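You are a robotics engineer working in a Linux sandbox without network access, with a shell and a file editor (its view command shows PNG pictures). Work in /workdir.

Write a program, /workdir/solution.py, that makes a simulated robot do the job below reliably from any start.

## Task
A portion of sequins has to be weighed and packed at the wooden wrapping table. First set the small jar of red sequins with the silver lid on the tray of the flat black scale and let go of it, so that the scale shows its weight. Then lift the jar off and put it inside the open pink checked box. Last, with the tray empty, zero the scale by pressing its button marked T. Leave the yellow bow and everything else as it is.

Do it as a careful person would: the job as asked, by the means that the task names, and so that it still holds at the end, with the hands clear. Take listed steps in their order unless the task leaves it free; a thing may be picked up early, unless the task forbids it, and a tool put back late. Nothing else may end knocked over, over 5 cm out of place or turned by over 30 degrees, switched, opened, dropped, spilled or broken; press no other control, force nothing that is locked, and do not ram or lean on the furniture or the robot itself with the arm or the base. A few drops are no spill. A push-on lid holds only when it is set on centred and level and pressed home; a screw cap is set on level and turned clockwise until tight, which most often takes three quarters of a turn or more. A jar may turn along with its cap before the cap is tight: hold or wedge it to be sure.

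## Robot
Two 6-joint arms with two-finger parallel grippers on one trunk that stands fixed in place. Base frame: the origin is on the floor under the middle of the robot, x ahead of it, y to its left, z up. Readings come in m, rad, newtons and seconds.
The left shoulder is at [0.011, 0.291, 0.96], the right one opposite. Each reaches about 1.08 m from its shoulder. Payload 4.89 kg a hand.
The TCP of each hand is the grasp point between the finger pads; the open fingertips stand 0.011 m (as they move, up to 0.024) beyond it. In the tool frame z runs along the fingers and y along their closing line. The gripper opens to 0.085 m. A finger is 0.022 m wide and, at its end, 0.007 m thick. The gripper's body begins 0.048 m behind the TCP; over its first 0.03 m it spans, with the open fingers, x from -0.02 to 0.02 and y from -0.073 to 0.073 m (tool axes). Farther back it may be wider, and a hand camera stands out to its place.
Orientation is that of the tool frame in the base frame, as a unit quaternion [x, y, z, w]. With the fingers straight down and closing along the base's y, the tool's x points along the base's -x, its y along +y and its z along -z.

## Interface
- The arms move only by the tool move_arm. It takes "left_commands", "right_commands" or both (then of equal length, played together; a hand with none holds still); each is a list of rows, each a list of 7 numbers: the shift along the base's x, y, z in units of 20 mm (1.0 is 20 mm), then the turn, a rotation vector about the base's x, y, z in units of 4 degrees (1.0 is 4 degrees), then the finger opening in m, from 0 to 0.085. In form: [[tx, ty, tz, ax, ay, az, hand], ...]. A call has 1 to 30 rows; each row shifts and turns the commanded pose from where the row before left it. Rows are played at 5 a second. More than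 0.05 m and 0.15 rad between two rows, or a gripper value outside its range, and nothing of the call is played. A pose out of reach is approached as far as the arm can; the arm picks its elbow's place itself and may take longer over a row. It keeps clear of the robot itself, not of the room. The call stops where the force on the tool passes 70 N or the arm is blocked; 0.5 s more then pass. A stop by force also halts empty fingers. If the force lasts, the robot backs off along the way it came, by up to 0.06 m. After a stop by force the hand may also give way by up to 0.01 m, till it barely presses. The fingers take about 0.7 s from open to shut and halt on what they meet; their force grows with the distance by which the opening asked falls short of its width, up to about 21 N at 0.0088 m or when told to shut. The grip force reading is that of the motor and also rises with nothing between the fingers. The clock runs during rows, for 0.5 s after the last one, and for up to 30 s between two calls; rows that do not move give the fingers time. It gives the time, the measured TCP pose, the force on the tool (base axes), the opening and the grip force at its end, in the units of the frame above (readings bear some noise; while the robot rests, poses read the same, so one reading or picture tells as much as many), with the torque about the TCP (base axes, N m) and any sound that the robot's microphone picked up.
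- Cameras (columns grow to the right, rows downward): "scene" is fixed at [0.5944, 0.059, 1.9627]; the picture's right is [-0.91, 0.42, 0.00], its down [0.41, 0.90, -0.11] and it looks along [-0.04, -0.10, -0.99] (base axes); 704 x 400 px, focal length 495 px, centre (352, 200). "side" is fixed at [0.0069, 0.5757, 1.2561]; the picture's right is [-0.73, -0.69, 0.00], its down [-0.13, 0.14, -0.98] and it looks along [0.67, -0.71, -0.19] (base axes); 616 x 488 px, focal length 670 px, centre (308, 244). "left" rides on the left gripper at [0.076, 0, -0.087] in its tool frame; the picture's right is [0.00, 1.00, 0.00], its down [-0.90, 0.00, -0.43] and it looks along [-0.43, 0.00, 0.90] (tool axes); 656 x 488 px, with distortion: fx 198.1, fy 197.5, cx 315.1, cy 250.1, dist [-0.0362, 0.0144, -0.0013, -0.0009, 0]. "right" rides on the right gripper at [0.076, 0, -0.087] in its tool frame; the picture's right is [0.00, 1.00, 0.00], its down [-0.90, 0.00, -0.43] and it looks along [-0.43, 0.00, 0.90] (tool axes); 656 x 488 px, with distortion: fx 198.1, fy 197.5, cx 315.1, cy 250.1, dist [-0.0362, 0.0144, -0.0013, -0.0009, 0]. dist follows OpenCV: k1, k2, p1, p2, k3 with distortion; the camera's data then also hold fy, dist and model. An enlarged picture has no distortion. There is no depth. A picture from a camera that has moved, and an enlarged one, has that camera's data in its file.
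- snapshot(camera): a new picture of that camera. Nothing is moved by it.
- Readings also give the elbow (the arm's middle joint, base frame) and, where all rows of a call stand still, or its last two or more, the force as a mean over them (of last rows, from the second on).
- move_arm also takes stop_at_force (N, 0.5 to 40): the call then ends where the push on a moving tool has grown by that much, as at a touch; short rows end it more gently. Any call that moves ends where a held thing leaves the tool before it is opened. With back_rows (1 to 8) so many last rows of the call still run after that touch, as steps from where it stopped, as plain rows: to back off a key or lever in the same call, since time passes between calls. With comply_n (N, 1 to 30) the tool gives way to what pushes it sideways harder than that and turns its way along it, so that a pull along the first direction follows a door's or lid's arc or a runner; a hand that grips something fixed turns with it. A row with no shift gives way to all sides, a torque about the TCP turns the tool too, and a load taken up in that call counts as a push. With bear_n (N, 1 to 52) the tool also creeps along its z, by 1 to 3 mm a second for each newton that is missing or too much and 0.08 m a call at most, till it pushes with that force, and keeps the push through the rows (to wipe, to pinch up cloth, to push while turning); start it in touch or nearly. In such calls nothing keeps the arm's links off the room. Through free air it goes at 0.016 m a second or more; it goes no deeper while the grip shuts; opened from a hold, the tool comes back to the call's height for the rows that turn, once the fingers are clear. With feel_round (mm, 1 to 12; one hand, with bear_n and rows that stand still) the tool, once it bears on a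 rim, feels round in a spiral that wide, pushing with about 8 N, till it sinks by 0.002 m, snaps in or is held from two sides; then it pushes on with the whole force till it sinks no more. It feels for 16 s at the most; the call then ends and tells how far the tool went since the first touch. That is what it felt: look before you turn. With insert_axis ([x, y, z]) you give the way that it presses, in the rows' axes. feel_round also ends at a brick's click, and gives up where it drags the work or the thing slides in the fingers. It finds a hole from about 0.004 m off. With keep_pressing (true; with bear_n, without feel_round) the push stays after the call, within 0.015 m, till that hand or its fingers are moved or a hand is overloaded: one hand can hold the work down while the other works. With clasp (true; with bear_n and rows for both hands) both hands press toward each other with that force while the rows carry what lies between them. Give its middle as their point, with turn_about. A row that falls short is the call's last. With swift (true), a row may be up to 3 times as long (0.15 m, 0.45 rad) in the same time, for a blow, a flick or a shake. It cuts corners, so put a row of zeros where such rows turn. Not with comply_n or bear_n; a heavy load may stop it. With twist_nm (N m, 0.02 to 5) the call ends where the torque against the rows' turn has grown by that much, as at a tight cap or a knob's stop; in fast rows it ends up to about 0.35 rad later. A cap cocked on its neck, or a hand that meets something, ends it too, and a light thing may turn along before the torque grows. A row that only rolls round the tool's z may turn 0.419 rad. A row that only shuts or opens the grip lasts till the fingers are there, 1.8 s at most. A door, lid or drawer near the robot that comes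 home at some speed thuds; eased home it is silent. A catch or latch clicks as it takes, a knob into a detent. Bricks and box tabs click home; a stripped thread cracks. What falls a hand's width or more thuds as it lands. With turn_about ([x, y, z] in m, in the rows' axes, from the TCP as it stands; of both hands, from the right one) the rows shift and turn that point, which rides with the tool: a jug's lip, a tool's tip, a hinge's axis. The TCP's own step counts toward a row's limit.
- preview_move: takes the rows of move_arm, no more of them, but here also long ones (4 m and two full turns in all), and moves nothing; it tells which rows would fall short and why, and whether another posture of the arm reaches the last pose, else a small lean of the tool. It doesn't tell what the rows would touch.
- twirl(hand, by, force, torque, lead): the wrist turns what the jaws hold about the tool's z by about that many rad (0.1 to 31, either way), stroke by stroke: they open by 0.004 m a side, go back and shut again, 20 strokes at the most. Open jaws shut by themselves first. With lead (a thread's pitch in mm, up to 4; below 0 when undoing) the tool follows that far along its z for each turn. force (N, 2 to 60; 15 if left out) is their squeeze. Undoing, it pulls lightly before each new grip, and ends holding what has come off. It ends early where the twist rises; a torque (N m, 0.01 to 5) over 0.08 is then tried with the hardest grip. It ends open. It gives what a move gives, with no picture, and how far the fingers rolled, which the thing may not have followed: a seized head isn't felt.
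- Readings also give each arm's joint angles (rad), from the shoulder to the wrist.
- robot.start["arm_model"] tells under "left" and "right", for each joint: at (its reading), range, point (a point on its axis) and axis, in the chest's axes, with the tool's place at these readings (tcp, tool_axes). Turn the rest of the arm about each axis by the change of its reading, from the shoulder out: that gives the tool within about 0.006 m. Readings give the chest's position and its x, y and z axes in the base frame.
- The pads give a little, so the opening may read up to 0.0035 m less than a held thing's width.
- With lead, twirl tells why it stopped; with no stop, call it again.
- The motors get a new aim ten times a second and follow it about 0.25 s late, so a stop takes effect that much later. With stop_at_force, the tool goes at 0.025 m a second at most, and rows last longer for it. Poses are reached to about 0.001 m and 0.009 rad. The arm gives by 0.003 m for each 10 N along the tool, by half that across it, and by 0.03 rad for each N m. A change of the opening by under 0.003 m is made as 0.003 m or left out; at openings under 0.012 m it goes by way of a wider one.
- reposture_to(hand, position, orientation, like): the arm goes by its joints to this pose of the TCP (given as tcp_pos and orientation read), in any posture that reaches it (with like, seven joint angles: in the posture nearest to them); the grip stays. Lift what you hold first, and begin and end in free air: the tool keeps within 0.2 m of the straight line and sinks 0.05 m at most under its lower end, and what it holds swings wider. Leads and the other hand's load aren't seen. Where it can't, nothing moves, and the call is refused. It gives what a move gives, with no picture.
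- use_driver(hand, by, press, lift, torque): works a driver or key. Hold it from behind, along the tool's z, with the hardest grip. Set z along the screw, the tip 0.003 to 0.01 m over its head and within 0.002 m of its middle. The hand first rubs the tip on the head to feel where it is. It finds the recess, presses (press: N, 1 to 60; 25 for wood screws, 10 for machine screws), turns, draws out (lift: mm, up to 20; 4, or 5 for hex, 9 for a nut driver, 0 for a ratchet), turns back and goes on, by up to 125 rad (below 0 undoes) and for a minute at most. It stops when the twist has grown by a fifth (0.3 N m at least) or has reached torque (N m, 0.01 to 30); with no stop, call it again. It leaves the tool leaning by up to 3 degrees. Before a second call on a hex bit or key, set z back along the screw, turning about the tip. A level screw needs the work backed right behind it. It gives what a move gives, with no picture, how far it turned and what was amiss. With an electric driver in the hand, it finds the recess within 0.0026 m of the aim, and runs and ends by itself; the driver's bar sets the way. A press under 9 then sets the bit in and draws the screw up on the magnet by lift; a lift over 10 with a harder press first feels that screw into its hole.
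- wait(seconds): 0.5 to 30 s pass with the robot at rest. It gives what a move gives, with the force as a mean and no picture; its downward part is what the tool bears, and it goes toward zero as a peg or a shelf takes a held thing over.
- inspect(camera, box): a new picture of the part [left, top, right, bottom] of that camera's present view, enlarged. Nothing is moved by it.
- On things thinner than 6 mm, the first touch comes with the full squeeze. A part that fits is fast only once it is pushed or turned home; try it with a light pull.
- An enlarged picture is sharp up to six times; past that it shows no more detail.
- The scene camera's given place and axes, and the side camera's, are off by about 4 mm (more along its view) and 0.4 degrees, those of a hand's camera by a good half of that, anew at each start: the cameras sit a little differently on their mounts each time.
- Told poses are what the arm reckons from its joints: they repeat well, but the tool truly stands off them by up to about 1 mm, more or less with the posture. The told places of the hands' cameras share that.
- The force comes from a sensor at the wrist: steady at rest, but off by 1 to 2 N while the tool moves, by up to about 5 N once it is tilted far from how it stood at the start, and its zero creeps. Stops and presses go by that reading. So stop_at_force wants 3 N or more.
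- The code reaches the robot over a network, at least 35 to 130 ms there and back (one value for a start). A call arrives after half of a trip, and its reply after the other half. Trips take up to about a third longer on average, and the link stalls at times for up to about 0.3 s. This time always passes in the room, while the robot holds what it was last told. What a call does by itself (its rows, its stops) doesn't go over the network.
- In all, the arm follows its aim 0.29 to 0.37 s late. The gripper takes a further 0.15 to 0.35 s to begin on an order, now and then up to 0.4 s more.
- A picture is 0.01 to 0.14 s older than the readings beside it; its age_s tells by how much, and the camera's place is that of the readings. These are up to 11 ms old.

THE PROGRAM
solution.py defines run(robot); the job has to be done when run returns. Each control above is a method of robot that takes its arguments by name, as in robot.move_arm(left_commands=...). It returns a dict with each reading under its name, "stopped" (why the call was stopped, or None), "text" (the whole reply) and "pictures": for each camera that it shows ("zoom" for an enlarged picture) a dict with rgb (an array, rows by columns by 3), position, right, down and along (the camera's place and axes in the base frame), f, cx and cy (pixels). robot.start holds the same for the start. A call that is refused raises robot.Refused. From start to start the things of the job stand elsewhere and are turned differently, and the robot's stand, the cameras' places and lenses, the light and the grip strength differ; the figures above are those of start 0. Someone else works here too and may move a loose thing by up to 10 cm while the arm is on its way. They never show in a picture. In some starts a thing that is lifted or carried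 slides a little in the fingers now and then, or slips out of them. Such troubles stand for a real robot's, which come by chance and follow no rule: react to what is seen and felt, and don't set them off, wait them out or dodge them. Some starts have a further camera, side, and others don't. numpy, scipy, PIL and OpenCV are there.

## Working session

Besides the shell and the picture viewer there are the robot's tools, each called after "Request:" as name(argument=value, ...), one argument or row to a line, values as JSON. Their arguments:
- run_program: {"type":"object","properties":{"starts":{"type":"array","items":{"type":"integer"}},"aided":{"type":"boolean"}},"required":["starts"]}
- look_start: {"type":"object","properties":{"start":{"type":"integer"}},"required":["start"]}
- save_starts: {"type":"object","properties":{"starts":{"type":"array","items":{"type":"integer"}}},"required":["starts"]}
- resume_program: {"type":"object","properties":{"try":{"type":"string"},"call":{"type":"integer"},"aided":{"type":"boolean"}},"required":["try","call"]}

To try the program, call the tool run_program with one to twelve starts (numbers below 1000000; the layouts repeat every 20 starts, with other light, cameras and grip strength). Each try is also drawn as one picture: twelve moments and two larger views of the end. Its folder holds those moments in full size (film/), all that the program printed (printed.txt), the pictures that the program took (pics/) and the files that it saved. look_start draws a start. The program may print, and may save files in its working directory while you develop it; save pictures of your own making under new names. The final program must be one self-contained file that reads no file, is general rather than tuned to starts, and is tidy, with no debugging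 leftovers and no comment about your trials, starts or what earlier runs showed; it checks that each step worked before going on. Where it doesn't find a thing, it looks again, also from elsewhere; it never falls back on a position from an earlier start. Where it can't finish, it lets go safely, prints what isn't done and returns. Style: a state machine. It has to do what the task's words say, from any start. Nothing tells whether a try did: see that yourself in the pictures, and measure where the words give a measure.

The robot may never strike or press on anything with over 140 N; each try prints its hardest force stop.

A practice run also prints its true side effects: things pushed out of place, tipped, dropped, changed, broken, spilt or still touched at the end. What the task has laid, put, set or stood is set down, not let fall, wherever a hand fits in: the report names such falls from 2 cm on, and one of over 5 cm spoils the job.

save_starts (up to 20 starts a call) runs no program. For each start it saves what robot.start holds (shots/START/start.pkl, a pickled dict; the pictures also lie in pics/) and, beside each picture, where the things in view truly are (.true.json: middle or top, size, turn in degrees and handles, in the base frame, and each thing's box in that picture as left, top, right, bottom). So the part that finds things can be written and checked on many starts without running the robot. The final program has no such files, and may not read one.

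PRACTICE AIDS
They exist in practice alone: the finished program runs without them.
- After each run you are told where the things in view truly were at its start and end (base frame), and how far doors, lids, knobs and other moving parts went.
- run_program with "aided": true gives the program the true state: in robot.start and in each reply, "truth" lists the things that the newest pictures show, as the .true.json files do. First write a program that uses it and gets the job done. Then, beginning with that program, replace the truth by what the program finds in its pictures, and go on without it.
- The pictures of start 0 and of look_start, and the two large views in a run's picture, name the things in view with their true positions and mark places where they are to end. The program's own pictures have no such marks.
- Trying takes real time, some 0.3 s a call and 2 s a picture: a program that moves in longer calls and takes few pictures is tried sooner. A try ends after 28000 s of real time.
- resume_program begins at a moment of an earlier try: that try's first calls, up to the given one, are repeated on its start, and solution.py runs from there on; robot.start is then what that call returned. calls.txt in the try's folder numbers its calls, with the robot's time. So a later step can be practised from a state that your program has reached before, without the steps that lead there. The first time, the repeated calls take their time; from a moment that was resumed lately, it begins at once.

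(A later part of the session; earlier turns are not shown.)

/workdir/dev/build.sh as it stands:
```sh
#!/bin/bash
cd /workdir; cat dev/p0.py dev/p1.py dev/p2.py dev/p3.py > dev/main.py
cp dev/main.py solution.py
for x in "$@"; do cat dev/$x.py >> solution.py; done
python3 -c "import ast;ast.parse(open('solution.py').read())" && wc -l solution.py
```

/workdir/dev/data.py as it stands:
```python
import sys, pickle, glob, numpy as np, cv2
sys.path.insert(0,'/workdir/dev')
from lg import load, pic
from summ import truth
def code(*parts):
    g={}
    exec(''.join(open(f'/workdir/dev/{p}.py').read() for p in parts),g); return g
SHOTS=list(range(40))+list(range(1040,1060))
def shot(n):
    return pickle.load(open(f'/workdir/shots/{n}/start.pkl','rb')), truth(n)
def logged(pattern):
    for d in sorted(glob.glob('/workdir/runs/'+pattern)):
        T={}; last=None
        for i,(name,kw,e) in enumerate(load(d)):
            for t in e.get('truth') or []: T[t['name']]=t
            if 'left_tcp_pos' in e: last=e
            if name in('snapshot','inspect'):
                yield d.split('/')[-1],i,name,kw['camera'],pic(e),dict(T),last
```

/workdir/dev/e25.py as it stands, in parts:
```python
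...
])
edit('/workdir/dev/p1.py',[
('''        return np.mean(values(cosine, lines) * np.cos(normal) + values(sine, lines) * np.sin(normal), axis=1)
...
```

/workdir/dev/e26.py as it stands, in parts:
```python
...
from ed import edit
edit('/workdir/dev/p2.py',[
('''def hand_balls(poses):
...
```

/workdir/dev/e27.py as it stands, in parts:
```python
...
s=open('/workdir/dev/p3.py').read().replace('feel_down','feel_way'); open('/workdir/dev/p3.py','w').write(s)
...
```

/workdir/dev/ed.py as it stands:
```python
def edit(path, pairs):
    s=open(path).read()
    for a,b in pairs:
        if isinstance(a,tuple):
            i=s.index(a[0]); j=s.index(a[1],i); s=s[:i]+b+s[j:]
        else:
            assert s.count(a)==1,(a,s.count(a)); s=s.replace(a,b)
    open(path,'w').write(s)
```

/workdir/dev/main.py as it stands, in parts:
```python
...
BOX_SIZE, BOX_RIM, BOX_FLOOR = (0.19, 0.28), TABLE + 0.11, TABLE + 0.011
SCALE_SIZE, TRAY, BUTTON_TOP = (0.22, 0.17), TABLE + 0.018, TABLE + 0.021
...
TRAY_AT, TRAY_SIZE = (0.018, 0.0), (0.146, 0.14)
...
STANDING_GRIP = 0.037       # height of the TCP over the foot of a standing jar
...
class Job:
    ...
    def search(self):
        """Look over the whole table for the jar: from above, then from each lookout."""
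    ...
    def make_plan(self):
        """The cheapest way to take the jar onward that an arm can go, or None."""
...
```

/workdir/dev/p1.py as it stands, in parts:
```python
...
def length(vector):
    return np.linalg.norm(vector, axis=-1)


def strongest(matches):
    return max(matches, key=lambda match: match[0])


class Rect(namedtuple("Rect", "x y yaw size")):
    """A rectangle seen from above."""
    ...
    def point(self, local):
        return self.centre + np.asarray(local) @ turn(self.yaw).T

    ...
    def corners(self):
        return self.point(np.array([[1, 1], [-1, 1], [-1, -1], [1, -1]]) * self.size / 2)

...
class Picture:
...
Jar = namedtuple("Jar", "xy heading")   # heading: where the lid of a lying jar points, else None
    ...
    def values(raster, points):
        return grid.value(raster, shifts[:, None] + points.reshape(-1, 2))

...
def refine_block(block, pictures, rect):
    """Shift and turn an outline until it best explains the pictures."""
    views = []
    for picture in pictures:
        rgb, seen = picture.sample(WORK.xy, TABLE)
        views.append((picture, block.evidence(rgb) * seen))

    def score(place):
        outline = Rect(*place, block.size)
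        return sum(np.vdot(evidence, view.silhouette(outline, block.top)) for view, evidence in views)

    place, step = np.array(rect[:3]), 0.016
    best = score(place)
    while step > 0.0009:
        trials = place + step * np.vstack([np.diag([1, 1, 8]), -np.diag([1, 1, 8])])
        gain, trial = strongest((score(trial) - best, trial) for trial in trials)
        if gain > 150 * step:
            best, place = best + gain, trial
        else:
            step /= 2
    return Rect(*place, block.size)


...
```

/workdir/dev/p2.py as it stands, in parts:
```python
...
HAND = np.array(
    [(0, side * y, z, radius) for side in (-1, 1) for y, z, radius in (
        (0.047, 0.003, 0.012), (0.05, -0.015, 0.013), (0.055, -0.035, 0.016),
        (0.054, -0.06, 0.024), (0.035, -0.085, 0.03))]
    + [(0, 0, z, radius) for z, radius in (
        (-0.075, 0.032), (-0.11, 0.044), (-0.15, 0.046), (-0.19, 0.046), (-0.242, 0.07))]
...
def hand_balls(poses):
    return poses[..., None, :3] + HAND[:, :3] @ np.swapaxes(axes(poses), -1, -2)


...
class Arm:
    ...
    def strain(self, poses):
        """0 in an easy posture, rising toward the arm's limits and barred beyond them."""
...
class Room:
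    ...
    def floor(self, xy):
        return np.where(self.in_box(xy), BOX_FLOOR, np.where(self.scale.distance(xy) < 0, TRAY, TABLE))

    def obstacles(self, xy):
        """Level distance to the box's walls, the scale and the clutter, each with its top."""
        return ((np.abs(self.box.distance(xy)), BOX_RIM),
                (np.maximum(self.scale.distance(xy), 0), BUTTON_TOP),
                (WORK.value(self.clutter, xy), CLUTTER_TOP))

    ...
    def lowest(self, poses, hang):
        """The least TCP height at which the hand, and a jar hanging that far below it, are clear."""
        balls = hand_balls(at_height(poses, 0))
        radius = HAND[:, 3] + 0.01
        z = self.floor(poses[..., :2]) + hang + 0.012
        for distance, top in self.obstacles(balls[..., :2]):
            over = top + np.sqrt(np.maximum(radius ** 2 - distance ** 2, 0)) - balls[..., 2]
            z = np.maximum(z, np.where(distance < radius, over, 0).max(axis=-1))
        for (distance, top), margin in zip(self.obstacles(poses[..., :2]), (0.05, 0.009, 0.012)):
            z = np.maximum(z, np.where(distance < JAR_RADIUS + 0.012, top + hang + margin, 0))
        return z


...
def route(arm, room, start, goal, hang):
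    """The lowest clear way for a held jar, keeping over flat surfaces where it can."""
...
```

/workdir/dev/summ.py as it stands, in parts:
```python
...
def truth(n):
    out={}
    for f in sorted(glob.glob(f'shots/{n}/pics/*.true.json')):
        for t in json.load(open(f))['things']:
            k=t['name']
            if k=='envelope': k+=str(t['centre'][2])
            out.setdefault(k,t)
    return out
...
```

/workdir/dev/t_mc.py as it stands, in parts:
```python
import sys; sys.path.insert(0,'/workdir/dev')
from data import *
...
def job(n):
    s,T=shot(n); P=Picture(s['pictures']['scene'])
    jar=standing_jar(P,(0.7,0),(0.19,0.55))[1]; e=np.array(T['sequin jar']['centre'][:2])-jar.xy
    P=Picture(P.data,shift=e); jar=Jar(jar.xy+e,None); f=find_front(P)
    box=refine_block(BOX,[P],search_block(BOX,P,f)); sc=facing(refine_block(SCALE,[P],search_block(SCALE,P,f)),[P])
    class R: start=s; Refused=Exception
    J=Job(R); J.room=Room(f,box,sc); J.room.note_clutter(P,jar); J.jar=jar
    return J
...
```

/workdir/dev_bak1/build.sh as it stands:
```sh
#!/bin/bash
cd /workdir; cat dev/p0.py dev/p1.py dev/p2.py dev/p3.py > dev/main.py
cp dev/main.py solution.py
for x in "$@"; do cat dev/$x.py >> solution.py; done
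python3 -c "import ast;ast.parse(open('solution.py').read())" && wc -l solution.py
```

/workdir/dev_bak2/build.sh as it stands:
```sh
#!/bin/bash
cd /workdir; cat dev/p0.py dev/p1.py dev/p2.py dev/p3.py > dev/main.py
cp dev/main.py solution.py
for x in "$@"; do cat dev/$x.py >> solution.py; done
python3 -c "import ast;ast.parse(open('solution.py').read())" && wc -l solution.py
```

Request:
run_program(
  starts=[200,201,202,203,204,205,206,207,208,209],
)

```text
start 200: the program ran to its end; ended at 129 s after 98 calls; force stops 0; side effects: none; picture: runs/015_start200/film.png
truly, at the start (base frame, m): sequin jar middle [0.556, -0.107, 0.912], turned 125.0 degrees; postal scale pan top [0.768, 0.17, 0.898], turned -90.0 degrees; bow box middle [0.725, -0.213, 0.935], turned -3.0 degrees; postal scale tare button middle [0.664, 0.115, 0.899], slid to -0.0 (shut 0.0, open 0.002)
truly, at the end (base frame, m): sequin jar middle [0.745, -0.214, 0.923], turned 104.0 degrees; postal scale pan top [0.768, 0.17, 0.898], turned -90.0 degrees; bow box middle [0.725, -0.213, 0.935], turned -3.0 degrees; postal scale tare button middle [0.664, 0.115, 0.899], slid to -0.0 (shut 0.0, open 0.002); lid middle [0.63, 0.6, 0.979], turned 90.0 degrees; glue stick middle [0.61, 0.34, 0.928], turned 90.0 degrees; brush glass middle [0.65, 0.48, 0.926], turned 90.0 degrees; wooden plaque middle [0.58, -0.6, 0.889], turned 90.0 degrees; paste jar middle [0.63, 0.6, 0.931], turned 90.0 degrees
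truly, parts that move: postal scale tare button slides from 0 (shut) to 2 (open) mm: -0 at the start, -0 to 1.6 on the way, -0 at the end; rivets drawer slides from 0 (shut) to 105 (open) mm: 0 at the start, 0 to 0 on the way, 0 at the end; spare keys drawer slides from 0 (shut) to 105 (open) mm: 0 at the start, 0 to 0 on the way, 0 at the end; pegs drawer slides from 0 (shut) to 105 (open) mm: 0 at the start, 0 to 0 on the way, 0 at the end; clips drawer slides from 0 (shut) to 105 (open) mm: 0 at the start, 0 to 0 on the way, 0 at the end; cable ties drawer slides from 0 (shut) to 105 (open) mm: 0 at the start, 0 to 0 on the way, 0 at the end; knobs drawer slides from 0 (shut) to 105 (open) mm: 0 at the start, 0 to 0 on the way, 0 at the end; staples drawer slides from 0 (shut) to 105 (open) mm: 0 at the start, 0 to 0 on the way, 0 at the end
Jar weighed and packed, scale zeroed.

start 201: the program ran to its end; ended at 129 s after 102 calls; force stops 0; side effects: none; picture: runs/015_start201/film.png
truly, at the start (base frame, m): sequin jar middle [0.585, -0.073, 0.912], turned 24.0 degrees; postal scale pan top [0.768, 0.17, 0.898], turned -90.0 degrees; bow box middle [0.655, -0.291, 0.935], turned 48.0 degrees; postal scale tare button middle [0.664, 0.115, 0.899], slid to -0.0 (shut 0.0, open 0.002); envelope middle [0.657, -0.293, 0.889], turned 47.0 degrees; envelope middle [0.657, -0.287, 0.885], turned 48.0 degrees
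truly, at the end (base frame, m): sequin jar middle [0.675, -0.274, 0.923], turned 25.0 degrees; postal scale pan top [0.768, 0.17, 0.898], turned -90.0 degrees; bow box middle [0.655, -0.291, 0.935], turned 48.0 degrees; postal scale tare button middle [0.664, 0.115, 0.899], slid to -0.0 (shut 0.0, open 0.002); lid middle [0.63, 0.6, 0.979], turned 90.0 degrees; glue stick middle [0.61, 0.34, 0.928], turned 90.0 degrees; brush glass middle [0.65, 0.48, 0.926], turned 90.0 degrees; wooden plaque middle [0.58, -0.6, 0.889], turned 90.0 degrees; paste jar middle [0.63, 0.6, 0.931], turned 90.0 degrees; envelope middle [0.657, -0.293, 0.889], turned 47.0 degrees; envelope middle [0.657, -0.287, 0.885], turned 48.0 degrees
truly, parts that move: postal scale tare button slides from 0 (shut) to 2 (open) mm: -0 at the start, -0 to 1.6 on the way, -0 at the end; spare keys drawer slides from 0 (shut) to 105 (open) mm: 0 at the start, 0 to 0 on the way, 0 at the end; rivets drawer slides from 0 (shut) to 105 (open) mm: 0 at the start, 0 to 0 on the way, 0 at the end; staples drawer slides from 0 (shut) to 105 (open) mm: 0 at the start, 0 to 0 on the way, 0 at the end; clips drawer slides from 0 (shut) to 105 (open) mm: 0 at the start, 0 to 0 on the way, 0 at the end; pegs drawer slides from 0 (shut) to 105 (open) mm: 0 at the start, 0 to 0 on the way, 0 at the end; dowels drawer slides from 0 (shut) to 105 (open) mm: 0 at the start, 0 to 0 on the way, 0 at the end; chains drawer slides from 0 (shut) to 105 (open) mm: -0 at the start, -0 to -0 on the way, -0 at the end
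Jar weighed and packed, scale zeroed.

start 202: the program ran to its end; ended at 124 s after 98 calls; force stops 0; side effects: none; picture: runs/015_start202/film.png
truly, at the start (base frame, m): sequin jar middle [0.591, 0.145, 0.912], turned -107.0 degrees; postal scale pan top [0.768, 0.22, 0.898], turned -90.0 degrees; bow box middle [0.682, -0.287, 0.935], turned 147.0 degrees; postal scale tare button middle [0.664, 0.165, 0.899], slid to -0.0 (shut 0.0, open 0.002)
truly, at the end (base frame, m): sequin jar middle [0.666, -0.273, 0.923], turned 1.0 degrees; postal scale pan top [0.768, 0.22, 0.898], turned -90.0 degrees; bow box middle [0.684, -0.297, 0.935], turned 146.0 degrees; postal scale tare button middle [0.664, 0.165, 0.899], slid to -0.0 (shut 0.0, open 0.002); glue stick middle [0.61, 0.39, 0.928], turned 90.0 degrees; wooden plaque middle [0.58, -0.55, 0.889], turned 90.0 degrees; lid middle [0.63, 0.65, 0.979], turned 90.0 degrees; brush glass middle [0.65, 0.53, 0.926], turned 90.0 degrees; paste jar middle [0.63, 0.65, 0.931], turned 90.0 degrees; paint bottle middle [0.404, -0.857, 1.249], turned 179.0 degrees; paint bottle middle [0.464, -0.852, 1.249], turned 179.0 degrees; envelope middle [0.68, -0.296, 0.885], turned 147.0 degrees; envelope middle [0.686, -0.295, 0.889], turned 145.0 degrees; paint bottle middle [0.518, -0.861, 1.249], turned -173.0 degrees
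truly, parts that move: postal scale tare button slides from 0 (shut) to 2 (open) mm: -0 at the start, -0 to 1.6 on the way, -0 at the end; pegs drawer slides from 0 (shut) to 105 (open) mm: 0 at the start, 0 to 0 on the way, 0 at the end; chains drawer slides from 0 (shut) to 105 (open) mm: -0 at the start, -0 to -0 on the way, -0 at the end; rivets drawer slides from 0 (shut) to 105 (open) mm: 0 at the start, 0 to 0 on the way, 0 at the end; bumpers drawer slides from 0 (shut) to 105 (open) mm: 0 at the start, 0 to 0 on the way, 0 at the end; corks drawer slides from 0 (shut) to 105 (open) mm: 0 at the start, 0 to 0 on the way, 0 at the end; dowels drawer slides from 0 (shut) to 105 (open) mm: 0 at the start, 0 to 0 on the way, 0 at the end; spare keys drawer slides from 0 (shut) to 105 (open) mm: 0 at the start, 0 to 0 on the way, 0 at the end
Jar weighed and packed, scale zeroed.

start 203: the program ran to its end; ended at 120 s after 95 calls; force stops 0; side effects: none; picture: runs/015_start203/film.png
truly, at the start (base frame, m): sequin jar middle [0.66, 0.083, 0.912], turned -100.0 degrees; postal scale pan top [0.768, 0.22, 0.898], turned -90.0 degrees; bow box middle [0.702, -0.185, 0.935], turned 78.0 degrees; postal scale tare button middle [0.664, 0.165, 0.899], slid to -0.0 (shut 0.0, open 0.002)
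truly, at the end (base frame, m): sequin jar middle [0.703, -0.204, 0.923], turned -48.0 degrees; postal scale pan top [0.768, 0.22, 0.898], turned -90.0 degrees; bow box middle [0.702, -0.185, 0.935], turned 78.0 degrees; postal scale tare button middle [0.664, 0.165, 0.899], slid to -0.0 (shut 0.0, open 0.002); glue stick middle [0.61, 0.39, 0.928], turned 90.0 degrees; wooden plaque middle [0.58, -0.55, 0.889], turned 90.0 degrees; lid middle [0.63, 0.65, 0.979], turned 90.0 degrees; brush glass middle [0.65, 0.53, 0.926], turned 90.0 degrees; paste jar middle [0.63, 0.65, 0.931], turned 90.0 degrees; paint bottle middle [0.404, -0.857, 1.249], turned 179.0 degrees; paint bottle middle [0.463, -0.852, 1.249], turned 179.0 degrees; paint bottle middle [0.304, -0.861, 1.249], turned 174.0 degrees; paint bottle middle [0.518, -0.861, 1.249], turned -173.0 degrees; paint bottle middle [0.252, -0.854, 1.249], turned 179.0 degrees
truly, parts that move: postal scale tare button slides from 0 (shut) to 2 (open) mm: -0 at the start, -0 to 1.7 on the way, -0 at the end; rivets drawer slides from 0 (shut) to 105 (open) mm: 0 at the start, 0 to 0 on the way, 0 at the end; spare keys drawer slides from 0 (shut) to 105 (open) mm: 0 at the start, 0 to 0 on the way, 0 at the end; clips drawer slides from 0 (shut) to 105 (open) mm: 0 at the start, 0 to 0 on the way, 0 at the end; pegs drawer slides from 0 (shut) to 105 (open) mm: 0 at the start, 0 to 0 on the way, 0 at the end; chains drawer slides from 0 (shut) to 105 (open) mm: -0 at the start, -0 to -0 on the way, -0 at the end; dowels drawer slides from 0 (shut) to 105 (open) mm: 0 at the start, 0 to 0 on the way, 0 at the end; corks drawer slides from 0 (shut) to 105 (open) mm: 0 at the start, 0 to 0 on the way, 0 at the end
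Jar weighed and packed, scale zeroed.

start 204: the program ran to its end; ended at 150 s after 118 calls; force stops 0; side effects: none; picture: runs/015_start204/film.png
truly, at the start (base frame, m): sequin jar middle [0.741, -0.062, 0.912], turned -176.0 degrees; postal scale pan top [0.768, 0.17, 0.898], turned -90.0 degrees; bow box middle [0.752, -0.273, 0.935], turned 0.0 degrees; postal scale tare button middle [0.664, 0.115, 0.899], slid to -0.0 (shut 0.0, open 0.002)
truly, at the end (base frame, m): sequin jar middle [0.78, -0.272, 0.923], turned 136.0 degrees; postal scale pan top [0.768, 0.17, 0.898], turned -90.0 degrees; bow box middle [0.752, -0.273, 0.935], turned 0.0 degrees; postal scale tare button middle [0.664, 0.115, 0.899], slid to -0.0 (shut 0.0, open 0.002); lid middle [0.63, 0.6, 0.979], turned 90.0 degrees; glue stick middle [0.61, 0.34, 0.928], turned 90.0 degrees; brush glass middle [0.65, 0.48, 0.926], turned 90.0 degrees; wooden plaque middle [0.58, -0.6, 0.889], turned 90.0 degrees; paste jar middle [0.63, 0.6, 0.931], turned 90.0 degrees
truly, parts that move: postal scale tare button slides from 0 (shut) to 2 (open) mm: -0 at the start, -0 to 1.6 on the way, -0 at the end; spare keys drawer slides from 0 (shut) to 105 (open) mm: 0 at the start, 0 to 0 on the way, 0 at the end; staples drawer slides from 0 (shut) to 105 (open) mm: 0 at the start, 0 to 0 on the way, 0 at the end; rivets drawer slides from 0 (shut) to 105 (open) mm: 0 at the start, 0 to 0 on the way, 0 at the end; screw eyes drawer slides from 0 (shut) to 105 (open) mm: 0 at the start, 0 to 0 on the way, 0 at the end; clips drawer slides from 0 (shut) to 105 (open) mm: 0 at the start, 0 to 0 on the way, 0 at the end; hearts drawer slides from 0 (shut) to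 105 (open) mm: -0 at the start, -0 to -0 on the way, -0 at the end; pegs drawer slides from 0 (shut) to 105 (open) mm: 0 at the start, 0 to 0 on the way, 0 at the end
Jar weighed and packed, scale zeroed.

start 205: the program ran to its end; ended at 124 s after 99 calls; force stops 0; side effects: none; picture: runs/015_start205/film.png
truly, at the start (base frame, m): sequin jar middle [0.679, -0.046, 0.912], turned 83.0 degrees; postal scale pan top [0.768, 0.22, 0.898], turned -90.0 degrees; bow box middle [0.649, -0.278, 0.935], turned 59.0 degrees; postal scale tare button middle [0.664, 0.165, 0.899], slid to -0.0 (shut 0.0, open 0.002); glue stick middle [0.61, 0.39, 0.928], turned 90.0 degrees; envelope middle [0.652, -0.279, 0.889], turned 58.0 degrees; envelope middle [0.65, -0.274, 0.885], turned 60.0 degrees; postal scale middle [0.75, 0.22, 0.889], turned -90.0 degrees
truly, at the end (base frame, m): sequin jar middle [0.632, -0.297, 0.923], turned 113.0 degrees; postal scale pan top [0.768, 0.22, 0.898], turned -90.0 degrees; bow box middle [0.649, -0.278, 0.935], turned 59.0 degrees; postal scale tare button middle [0.664, 0.165, 0.899], slid to -0.0 (shut 0.0, open 0.002); glue stick middle [0.61, 0.39, 0.928], turned 90.0 degrees; wooden plaque middle [0.58, -0.55, 0.889], turned 90.0 degrees; brush glass middle [0.65, 0.53, 0.926], turned 90.0 degrees; paste jar middle [0.63, 0.65, 0.931], turned 90.0 degrees; paint bottle middle [0.404, -0.857, 1.249], turned 179.0 degrees; paint bottle middle [0.463, -0.852, 1.249], turned 179.0 degrees; envelope middle [0.652, -0.279, 0.889], turned 58.0 degrees; envelope middle [0.65, -0.274, 0.885], turned 60.0 degrees; paint bottle middle [0.518, -0.861, 1.249], turned -173.0 degrees; paint bottle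 middle [0.252, -0.854, 1.249], turned 179.0 degrees
truly, parts that move: postal scale tare button slides from 0 (shut) to 2 (open) mm: -0 at the start, -0 to 1.5 on the way, -0 at the end; spare keys drawer slides from 0 (shut) to 105 (open) mm: 0 at the start, 0 to 0 on the way, 0 at the end; staples drawer slides from 0 (shut) to 105 (open) mm: 0 at the start, 0 to 0 on the way, 0 at the end; hearts drawer slides from 0 (shut) to 105 (open) mm: -0 at the start, -0 to -0 on the way, -0 at the end; rivets drawer slides from 0 (shut) to 105 (open) mm: 0 at the start, 0 to 0 on the way, 0 at the end; clips drawer slides from 0 (shut) to 105 (open) mm: 0 at the start, 0 to 0 on the way, 0 at the end; pegs drawer slides from 0 (shut) to 105 (open) mm: 0 at the start, 0 to 0 on the way, 0 at the end; dowels drawer slides from 0 (shut) to 105 (open) mm: 0 at the start, 0 to 0 on the way, 0 at the end
Jar weighed and packed, scale zeroed.

start 206: the program ran to its end; ended at 112 s after 97 calls; force stops 0; side effects: none; picture: runs/015_start206/film.png
truly, at the start (base frame, m): sequin jar middle [0.583, 0.175, 0.912], turned 105.0 degrees; postal scale pan top [0.768, 0.27, 0.898], turned -90.0 degrees; bow box middle [0.674, -0.118, 0.935], turned 103.0 degrees; postal scale tare button middle [0.664, 0.215, 0.899], slid to -0.0 (shut 0.0, open 0.002); glue stick middle [0.61, 0.44, 0.928], turned 90.0 degrees; postal scale middle [0.75, 0.27, 0.889], turned -90.0 degrees
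truly, at the end (base frame, m): sequin jar middle [0.68, -0.12, 0.923], turned 178.0 degrees; postal scale pan top [0.768, 0.27, 0.898], turned -90.0 degrees; bow box middle [0.674, -0.118, 0.935], turned 103.0 degrees; postal scale tare button middle [0.664, 0.215, 0.899], slid to -0.0 (shut 0.0, open 0.002); glue stick middle [0.61, 0.44, 0.928], turned 90.0 degrees; wooden plaque middle [0.58, -0.5, 0.889], turned 90.0 degrees; brush glass middle [0.65, 0.58, 0.926], turned 90.0 degrees; lid middle [0.63, 0.7, 0.979], turned 90.0 degrees; paint bottle middle [0.518, -0.811, 1.249], turned -173.0 degrees; paste jar middle [0.63, 0.7, 0.931], turned 90.0 degrees; paint bottle middle [0.207, -0.807, 1.249], turned 174.0 degrees; paint bottle middle [0.623, -0.809, 1.249], turned 173.0 degrees
truly, parts that move: postal scale tare button slides from 0 (shut) to 2 (open) mm: -0 at the start, -0 to 1.6 on the way, -0 at the end; chains drawer slides from 0 (shut) to 105 (open) mm: -0 at the start, -0 to -0 on the way, -0 at the end; pegs drawer slides from 0 (shut) to 105 (open) mm: 0 at the start, 0 to 0 on the way, 0 at the end; bumpers drawer slides from 0 (shut) to 105 (open) mm: 0 at the start, 0 to 0 on the way, 0 at the end; corks drawer slides from 0 (shut) to 105 (open) mm: 0 at the start, 0 to 0 on the way, 0 at the end; rivets drawer slides from 0 (shut) to 105 (open) mm: 0 at the start, 0 to 0 on the way, 0 at the end; bulbs drawer slides from 0 (shut) to 105 (open) mm: 0 at the start, 0 to 0 on the way, 0 at the end; spare keys drawer slides from 0 (shut) to 105 (open) mm: 0 at the start, 0 to 0 on the way, 0 at the end
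Jar weighed and packed, scale zeroed.

start 207: the program ran to its end; ended at 123 s after 104 calls; force stops 0; side effects: none; picture: runs/015_start207/film.png
truly, at the start (base frame, m): sequin jar middle [0.555, 0.289, 0.912], turned 31.0 degrees; postal scale pan top [0.768, 0.27, 0.898], turned -90.0 degrees; bow box middle [0.655, -0.079, 0.935], turned -99.0 degrees; postal scale tare button middle [0.664, 0.215, 0.899], slid to -0.0 (shut 0.0, open 0.002); glue stick middle [0.61, 0.44, 0.928], turned 90.0 degrees; envelope middle [0.652, -0.079, 0.889], turned -100.0 degrees; envelope middle [0.656, -0.083, 0.885], turned -98.0 degrees
truly, at the end (base frame, m): sequin jar middle [0.656, -0.075, 0.923], turned 86.0 degrees; postal scale pan top [0.768, 0.27, 0.898], turned -90.0 degrees; bow box middle [0.655, -0.079, 0.935], turned -98.0 degrees; postal scale tare button middle [0.664, 0.215, 0.899], slid to -0.0 (shut 0.0, open 0.002); glue stick middle [0.61, 0.44, 0.928], turned 90.0 degrees; wooden plaque middle [0.58, -0.5, 0.889], turned 90.0 degrees; brush glass middle [0.65, 0.58, 0.926], turned 90.0 degrees; lid middle [0.63, 0.7, 0.979], turned 90.0 degrees; paste jar middle [0.63, 0.7, 0.931], turned 90.0 degrees
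truly, parts that move: postal scale tare button slides from 0 (shut) to 2 (open) mm: -0 at the start, -0 to 1.6 on the way, -0 at the end; bumpers drawer slides from 0 (shut) to 105 (open) mm: 0 at the start, 0 to 0 on the way, 0 at the end; corks drawer slides from 0 (shut) to 105 (open) mm: 0 at the start, 0 to 0 on the way, 0 at the end; springs drawer slides from 0 (shut) to 105 (open) mm: -0 at the start, -0 to -0 on the way, -0 at the end; bulbs drawer slides from 0 (shut) to 105 (open) mm: 0 at the start, 0 to 0 on the way, 0 at the end; cable ties drawer slides from 0 (shut) to 105 (open) mm: 0 at the start, 0 to 0 on the way, 0 at the end; hand vacuum power button slides from 0 (shut) to 2 (open) mm: -0 at the start, -0 to -0 on the way, -0 at the end; hearts drawer slides from 0 (shut) to 105 (open) mm: -0 at the start, -0 to -0 on the way, -0 at the end
Jar weighed and packed, scale zeroed.

start 208: the program ran to its end; ended at 260 s after 190 calls; force stops 0; side effects: none; picture: runs/015_start208/film.png
truly, at the start (base frame, m): sequin jar middle [0.76, 0.075, 0.912], turned -105.0 degrees; postal scale pan top [0.768, 0.22, 0.898], turned -90.0 degrees; bow box middle [0.707, -0.218, 0.935], turned 172.0 degrees; postal scale tare button middle [0.664, 0.165, 0.899], slid to -0.0 (shut 0.0, open 0.002)
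truly, at the end (base frame, m): sequin jar middle [0.708, -0.215, 0.923], turned -143.0 degrees; postal scale pan top [0.768, 0.22, 0.898], turned -90.0 degrees; bow box middle [0.707, -0.218, 0.935], turned 172.0 degrees; postal scale tare button middle [0.664, 0.165, 0.899], slid to -0.0 (shut 0.0, open 0.002); glue stick middle [0.61, 0.39, 0.928], turned 90.0 degrees; wooden plaque middle [0.58, -0.55, 0.889], turned 90.0 degrees; lid middle [0.63, 0.65, 0.979], turned 90.0 degrees; brush glass middle [0.65, 0.53, 0.926], turned 90.0 degrees; paste jar middle [0.63, 0.65, 0.931], turned 90.0 degrees; paint bottle middle [0.404, -0.857, 1.249], turned 179.0 degrees; paint bottle middle [0.463, -0.852, 1.249], turned 179.0 degrees; paint bottle middle [0.304, -0.861, 1.249], turned 174.0 degrees; paint bottle middle [0.518, -0.861, 1.249], turned -173.0 degrees; paint bottle middle [0.252, -0.854, 1.249], turned 179.0 degrees
truly, parts that move: postal scale tare button slides from 0 (shut) to 2 (open) mm: -0 at the start, -0 to 1.6 on the way, -0 at the end; rivets drawer slides from 0 (shut) to 105 (open) mm: 0 at the start, 0 to 0 on the way, 0 at the end; spare keys drawer slides from 0 (shut) to 105 (open) mm: 0 at the start, 0 to 0 on the way, 0 at the end; clips drawer slides from 0 (shut) to 105 (open) mm: 0 at the start, 0 to 0 on the way, 0 at the end; staples drawer slides from 0 (shut) to 105 (open) mm: 0 at the start, 0 to 0 on the way, 0 at the end; pegs drawer slides from 0 (shut) to 105 (open) mm: 0 at the start, 0 to 0 on the way, 0 at the end; dowels drawer slides from 0 (shut) to 105 (open) mm: 0 at the start, 0 to 0 on the way, 0 at the end; knobs drawer slides from 0 (shut) to 105 (open) mm: 0 at the start, 0 to 0 on the way, 0 at the end
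Jar weighed and packed, scale zeroed.

start 209: the program ran to its end; ended at 113 s after 95 calls; force stops 0; side effects: none; picture: runs/015_start209/film.png
truly, at the start (base frame, m): sequin jar middle [0.662, 0.006, 0.912], turned 105.0 degrees; postal scale pan top [0.768, 0.22, 0.898], turned -90.0 degrees; bow box middle [0.641, -0.164, 0.935], turned 96.0 degrees; postal scale tare button middle [0.664, 0.165, 0.899], slid to -0.0 (shut 0.0, open 0.002); glue stick middle [0.61, 0.39, 0.928], turned 90.0 degrees
truly, at the end (base frame, m): sequin jar middle [0.642, -0.165, 0.923], turned -113.0 degrees; postal scale pan top [0.768, 0.22, 0.898], turned -90.0 degrees; bow box middle [0.641, -0.164, 0.935], turned 96.0 degrees; postal scale tare button middle [0.664, 0.165, 0.899], slid to -0.0 (shut 0.0, open 0.002); glue stick middle [0.61, 0.39, 0.928], turned 90.0 degrees; wooden plaque middle [0.58, -0.55, 0.889], turned 90.0 degrees; lid middle [0.63, 0.65, 0.979], turned 90.0 degrees; brush glass middle [0.65, 0.53, 0.926], turned 90.0 degrees; paste jar middle [0.63, 0.65, 0.931], turned 90.0 degrees; paint bottle middle [0.518, -0.861, 1.249], turned -173.0 degrees
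truly, parts that move: postal scale tare button slides from 0 (shut) to 2 (open) mm: -0 at the start, -0 to 1.7 on the way, -0 at the end; spare keys drawer slides from 0 (shut) to 105 (open) mm: 0 at the start, 0 to 0 on the way, 0 at the end; staples drawer slides from 0 (shut) to 105 (open) mm: 0 at the start, 0 to 0 on the way, 0 at the end; rivets drawer slides from 0 (shut) to 105 (open) mm: 0 at the start, 0 to 0 on the way, 0 at the end; clips drawer slides from 0 (shut) to 105 (open) mm: 0 at the start, 0 to 0 on the way, 0 at the end; pegs drawer slides from 0 (shut) to 105 (open) mm: 0 at the start, 0 to 0 on the way, 0 at the end; chains drawer slides from 0 (shut) to 105 (open) mm: -0 at the start, -0 to -0 on the way, -0 at the end; dowels drawer slides from 0 (shut) to 105 (open) mm: 0 at the start, 0 to 0 on the way, 0 at the end
Jar weighed and packed, scale zeroed.
```

```bash
cd /workdir && ls runs/015_start202; sed -n '50,86p' runs/015_start202/calls.txt | cut -c1-170; grep -c . runs/015_start208/calls.txt; grep -n -i -E "left the tool|thud" runs/015_*/calls.txt | cut -c1-200
```

```text
calls.txt
film
film.png
pics
printed.txt
solution.py
50 69.1 s snapshot
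51 70.2 s move_arm
52 70.3 s snapshot
53 72.0 s move_arm
54 72.0 s snapshot
55 73.4 s move_arm
56 73.5 s snapshot
57 74.8 s move_arm
58 74.9 s snapshot
59 76.2 s move_arm
60 76.3 s snapshot
61 78.0 s move_arm
62 78.1 s snapshot
63 80.0 s move_arm
64 80.1 s snapshot
65 82.0 s move_arm
66 82.0 s snapshot
67 83.7 s move_arm
68 83.8 s snapshot
69 85.8 s move_arm
70 85.9 s snapshot
71 86.2 s snapshot
72 89.5 s move_arm
73 89.6 s snapshot
74 89.8 s snapshot
75 96.5 s move_arm
76 98.2 s move_arm
77 98.3 s snapshot
78 100.2 s move_arm
79 101.9 s move_arm
80 101.9 s snapshot
81 105.2 s move_arm
82 109.5 s move_arm
83 110.5 s move_arm
84 110.5 s snapshot
85 110.6 s inspect
86 112.7 s move_arm
190
```

View /workdir/runs/015_start202/film.png

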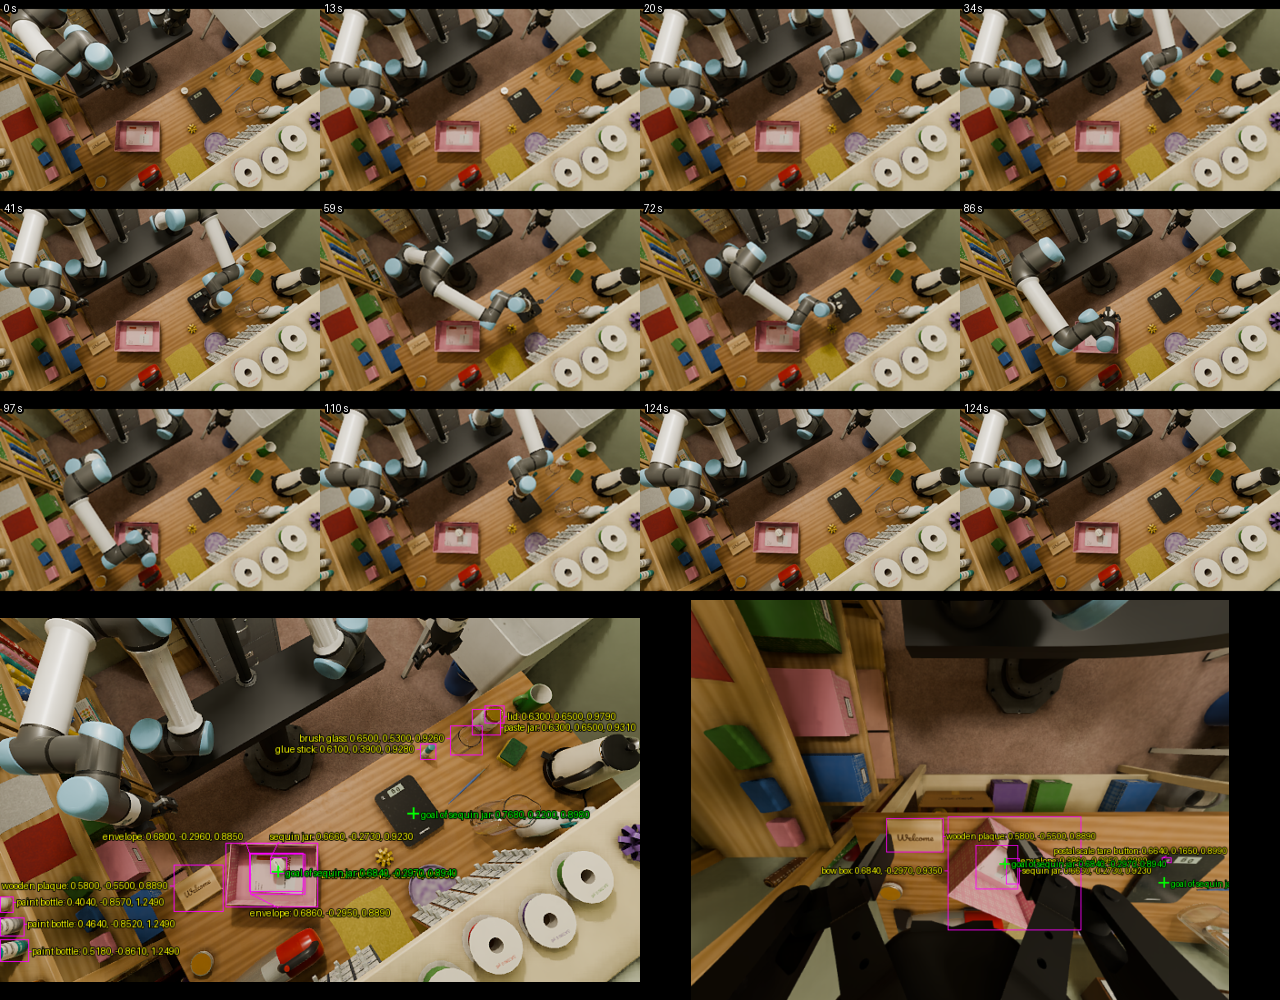

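```bash
cd /workdir && dev/build.sh wrap; grep -h "## moved" runs/01[0-4]_*/trace.txt | wc -l; grep -l "## moved" runs/0*/trace.txt
```

```text
1313 solution.py
0
runs/008_start15/trace.txt
```

Request:
run_program(
  starts=[202],
  aided=true,
)

```text
start 202: the program ran to its end; ended at 123 s after 98 calls; force stops 0; side effects: none; picture: runs/016_start202/film.png
truly, at the start (base frame, m): sequin jar middle [0.591, 0.145, 0.912], turned -107.0 degrees; postal scale pan top [0.768, 0.22, 0.898], turned -90.0 degrees; bow box middle [0.682, -0.287, 0.935], turned 147.0 degrees; postal scale tare button middle [0.664, 0.165, 0.899], slid to -0.0 (shut 0.0, open 0.002)
truly, at the end (base frame, m): sequin jar middle [0.666, -0.273, 0.923], turned 2.0 degrees; postal scale pan top [0.768, 0.22, 0.898], turned -90.0 degrees; bow box middle [0.684, -0.296, 0.935], turned 146.0 degrees; postal scale tare button middle [0.664, 0.165, 0.899], slid to -0.0 (shut 0.0, open 0.002); glue stick middle [0.61, 0.39, 0.928], turned 90.0 degrees; wooden plaque middle [0.58, -0.55, 0.889], turned 90.0 degrees; lid middle [0.63, 0.65, 0.979], turned 90.0 degrees; brush glass middle [0.65, 0.53, 0.926], turned 90.0 degrees; paste jar middle [0.63, 0.65, 0.931], turned 90.0 degrees; paint bottle middle [0.404, -0.857, 1.249], turned 179.0 degrees; paint bottle middle [0.464, -0.852, 1.249], turned 179.0 degrees; envelope middle [0.68, -0.295, 0.885], turned 147.0 degrees; envelope middle [0.686, -0.294, 0.889], turned 145.0 degrees; paint bottle middle [0.518, -0.861, 1.249], turned -173.0 degrees
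truly, parts that move: postal scale tare button slides from 0 (shut) to 2 (open) mm: -0 at the start, -0 to 1.6 on the way, -0 at the end; pegs drawer slides from 0 (shut) to 105 (open) mm: 0 at the start, 0 to 0 on the way, 0 at the end; chains drawer slides from 0 (shut) to 105 (open) mm: -0 at the start, -0 to -0 on the way, -0 at the end; rivets drawer slides from 0 (shut) to 105 (open) mm: 0 at the start, 0 to 0 on the way, 0 at the end; bumpers drawer slides from 0 (shut) to 105 (open) mm: 0 at the start, 0 to 0 on the way, 0 at the end; corks drawer slides from 0 (shut) to 105 (open) mm: 0 at the start, 0 to 0 on the way, 0 at the end; dowels drawer slides from 0 (shut) to 105 (open) mm: 0 at the start, 0 to 0 on the way, 0 at the end; spare keys drawer slides from 0 (shut) to 105 (open) mm: 0 at the start, 0 to 0 on the way, 0 at the end
Jar weighed and packed, scale zeroed.
sur sea app app gra car set wit wei app gra car set wit tar fin
```

```bash
cd /workdir && grep -E "refine" runs/016_start202/trace.txt | head -4; grep -B7 -A3 "## moved" runs/016_start202/trace.txt | grep -v best_lid | sed -e 's/ move t=[0-9.]*//' | cut -c1-140; awk '/== weigh/{n++} n>=1' runs/016_start202/trace.txt | grep route | tail -1
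```

```text
       refine_block box 0.681 -0.293 -33.2
       refine_block box 0.689 -0.286 -32.8
       refine_block scale 0.750 0.216 0.0
       refine_block scale 0.759 0.212 -0.9
   #59 r n=2 p=[0.6791, 0.0796, 0.9471] op=0.0468 F=[0.4, -0.7, -0.5] ([0.679, 0.081, 0.941], 0)  
   #61 r n=4 p=[0.6534, 0.03, 0.9472] op=0.0468 F=[0.2, -0.5, 0.1] ([0.653, 0.032, 0.941], 0)  
   #63 r n=5 p=[0.6293, -0.0277, 0.9469] op=0.0468 F=[0.2, -0.4, 0.5] ([0.629, -0.026, 0.941], 0)  
   ## moved bow box [0.682, -0.287, 0.935] [0.684, -0.296, 0.935]
   #65 r n=5 p=[0.6168, -0.0836, 0.9574] op=0.0468 F=[-0.3, -0.4, 0.8] ([0.616, -0.082, 0.952], 0)  
   #67 r n=4 p=[0.6148, -0.1275, 0.9725] op=0.0468 F=[-0.4, 0.3, 0.3] ([0.614, -0.126, 0.966], 0)  
       route to [ 0.668 -0.272  1.077  0.     0.586] zmax 1.077 n=44 strain 0.0
```

```bash
cd /workdir && cat > dev/t15.py <<'EOF'
import sys; sys.path.insert(0,'/workdir/dev')
from data import *
import re
g=code('p0','p1'); globals().update(g)
np.set_printoptions(precision=1,suppress=True,linewidth=200)
E={}
for d in sorted(glob.glob('/workdir/runs/0*/trace.txt')):
    n=int(re.search(r'start(\d+)',d).group(1))
    if int(d.split('/')[-2][:3])<7: continue
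    t=open(d).read(); b=re.findall(r'refine_block box (\S+) (\S+) (\S+)',t); s=re.findall(r'refine_block scale (\S+) (\S+) (\S+)',t)
    T=truth(n%20); c=T['bow box']; B=Rect(*c['centre'][:2],np.radians(c['yaw']),BOX_SIZE)
    x,y,a=map(float,b[1]); R=Rect(x,y,np.radians(a),BOX_SIZE)
    bt=T['postal scale tare button']['centre']; S=Rect(bt[0]+0.086,bt[1]+0.055,0,SCALE_SIZE); x,y,a=map(float,s[1]); Q=Rect(x,y,np.radians(a),SCALE_SIZE)
    E[n]=(1000*R.distance(B.corners()).max(),1000*Q.distance(S.corners()).max())
print(len(E)); print(np.percentile(list(E.values()),[50,75,90,100],axis=0))
EOF
python3 dev/t15.py
cat > dev/e28.py <<'EOF'
import sys; sys.path.insert(0,'/workdir/dev')
from ed import edit
edit('/workdir/dev/p2.py',[
('''        radius = HAND[:, 3] + 0.01
        z = self.floor(poses[..., :2]) + hang + 0.012
        for distance, top in self.obstacles(balls[..., :2]):
''','''        z = self.floor(poses[..., :2]) + hang + 0.012
        for (distance, top), margin in zip(self.obstacles(balls[..., :2]), (0.024, 0.01, 0.01)):
            radius = HAND[:, 3] + margin
'''),
])
edit('/workdir/dev/p1.py',[
('''        trials = place + step * np.vstack([np.diag([1, 1, 8]), -np.diag([1, 1, 8])])
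        gain, trial = strongest((score(trial) - best, trial) for trial in trials)
        if gain > 150 * step:
            best, place = best + gain, trial
''','''        others = place + step * np.vstack([np.diag([1, 1, 8]), -np.diag([1, 1, 8])])
        gain, better = strongest((score(other) - best, other) for other in others)
        if gain > 150 * step:
            best, place = best + gain, better
'''),
])
EOF
python3 dev/e28.py; cat > dev/t16.py <<'EOF'
import sys; sys.path.insert(0,'/workdir/dev')
from t_mc import *
rows=[]
for n in range(20):
    J=job(n); room=J.room; r=[]
    for weighed in (False,True):
        J.weighed=weighed
        if weighed: J.jar=Jar(room.scale.point(TRAY_AT),None)
        p=J.make_plan(); arm=J.arms[p.hand]
        w=route(arm,room,p.grip,p.goal,STANDING_GRIP); xy=w[:,:2]; ds=np.r_[0,length(np.diff(xy,axis=0))]
        high=w[:,2]-STANDING_GRIP-room.floor(xy)>0.035
        D=np.vstack([np.linspace(a,b,4) for a,b in zip(w,w[1:])]); balls=hand_balls(D)
        gap=(np.hypot(np.abs(room.box.distance(balls[...,:2])),np.maximum(balls[...,2]-BOX_RIM,0))-HAND[:,3]).min()
        r+=[ds.sum(),ds[high].sum(),gap,arm.strain(w).max()]
    rows.append(r)
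rows=np.array(rows); print('len high gap strain x2'); print(rows.mean(axis=0)); print(rows.min(axis=0)); print(rows.max(axis=0))
EOF
python3 dev/t16.py
```

```text
41
[[ 4.8 11.4]
 [ 6.6 12.6]
 [ 7.2 14.5]
 [11.2 16.3]]
len high gap strain x2
[0.263 0.    0.069 0.    0.449 0.219 0.031 0.019]
[0.147 0.    0.024 0.    0.362 0.156 0.027 0.   ]
[0.36  0.    0.198 0.    0.54  0.272 0.035 0.219]
```

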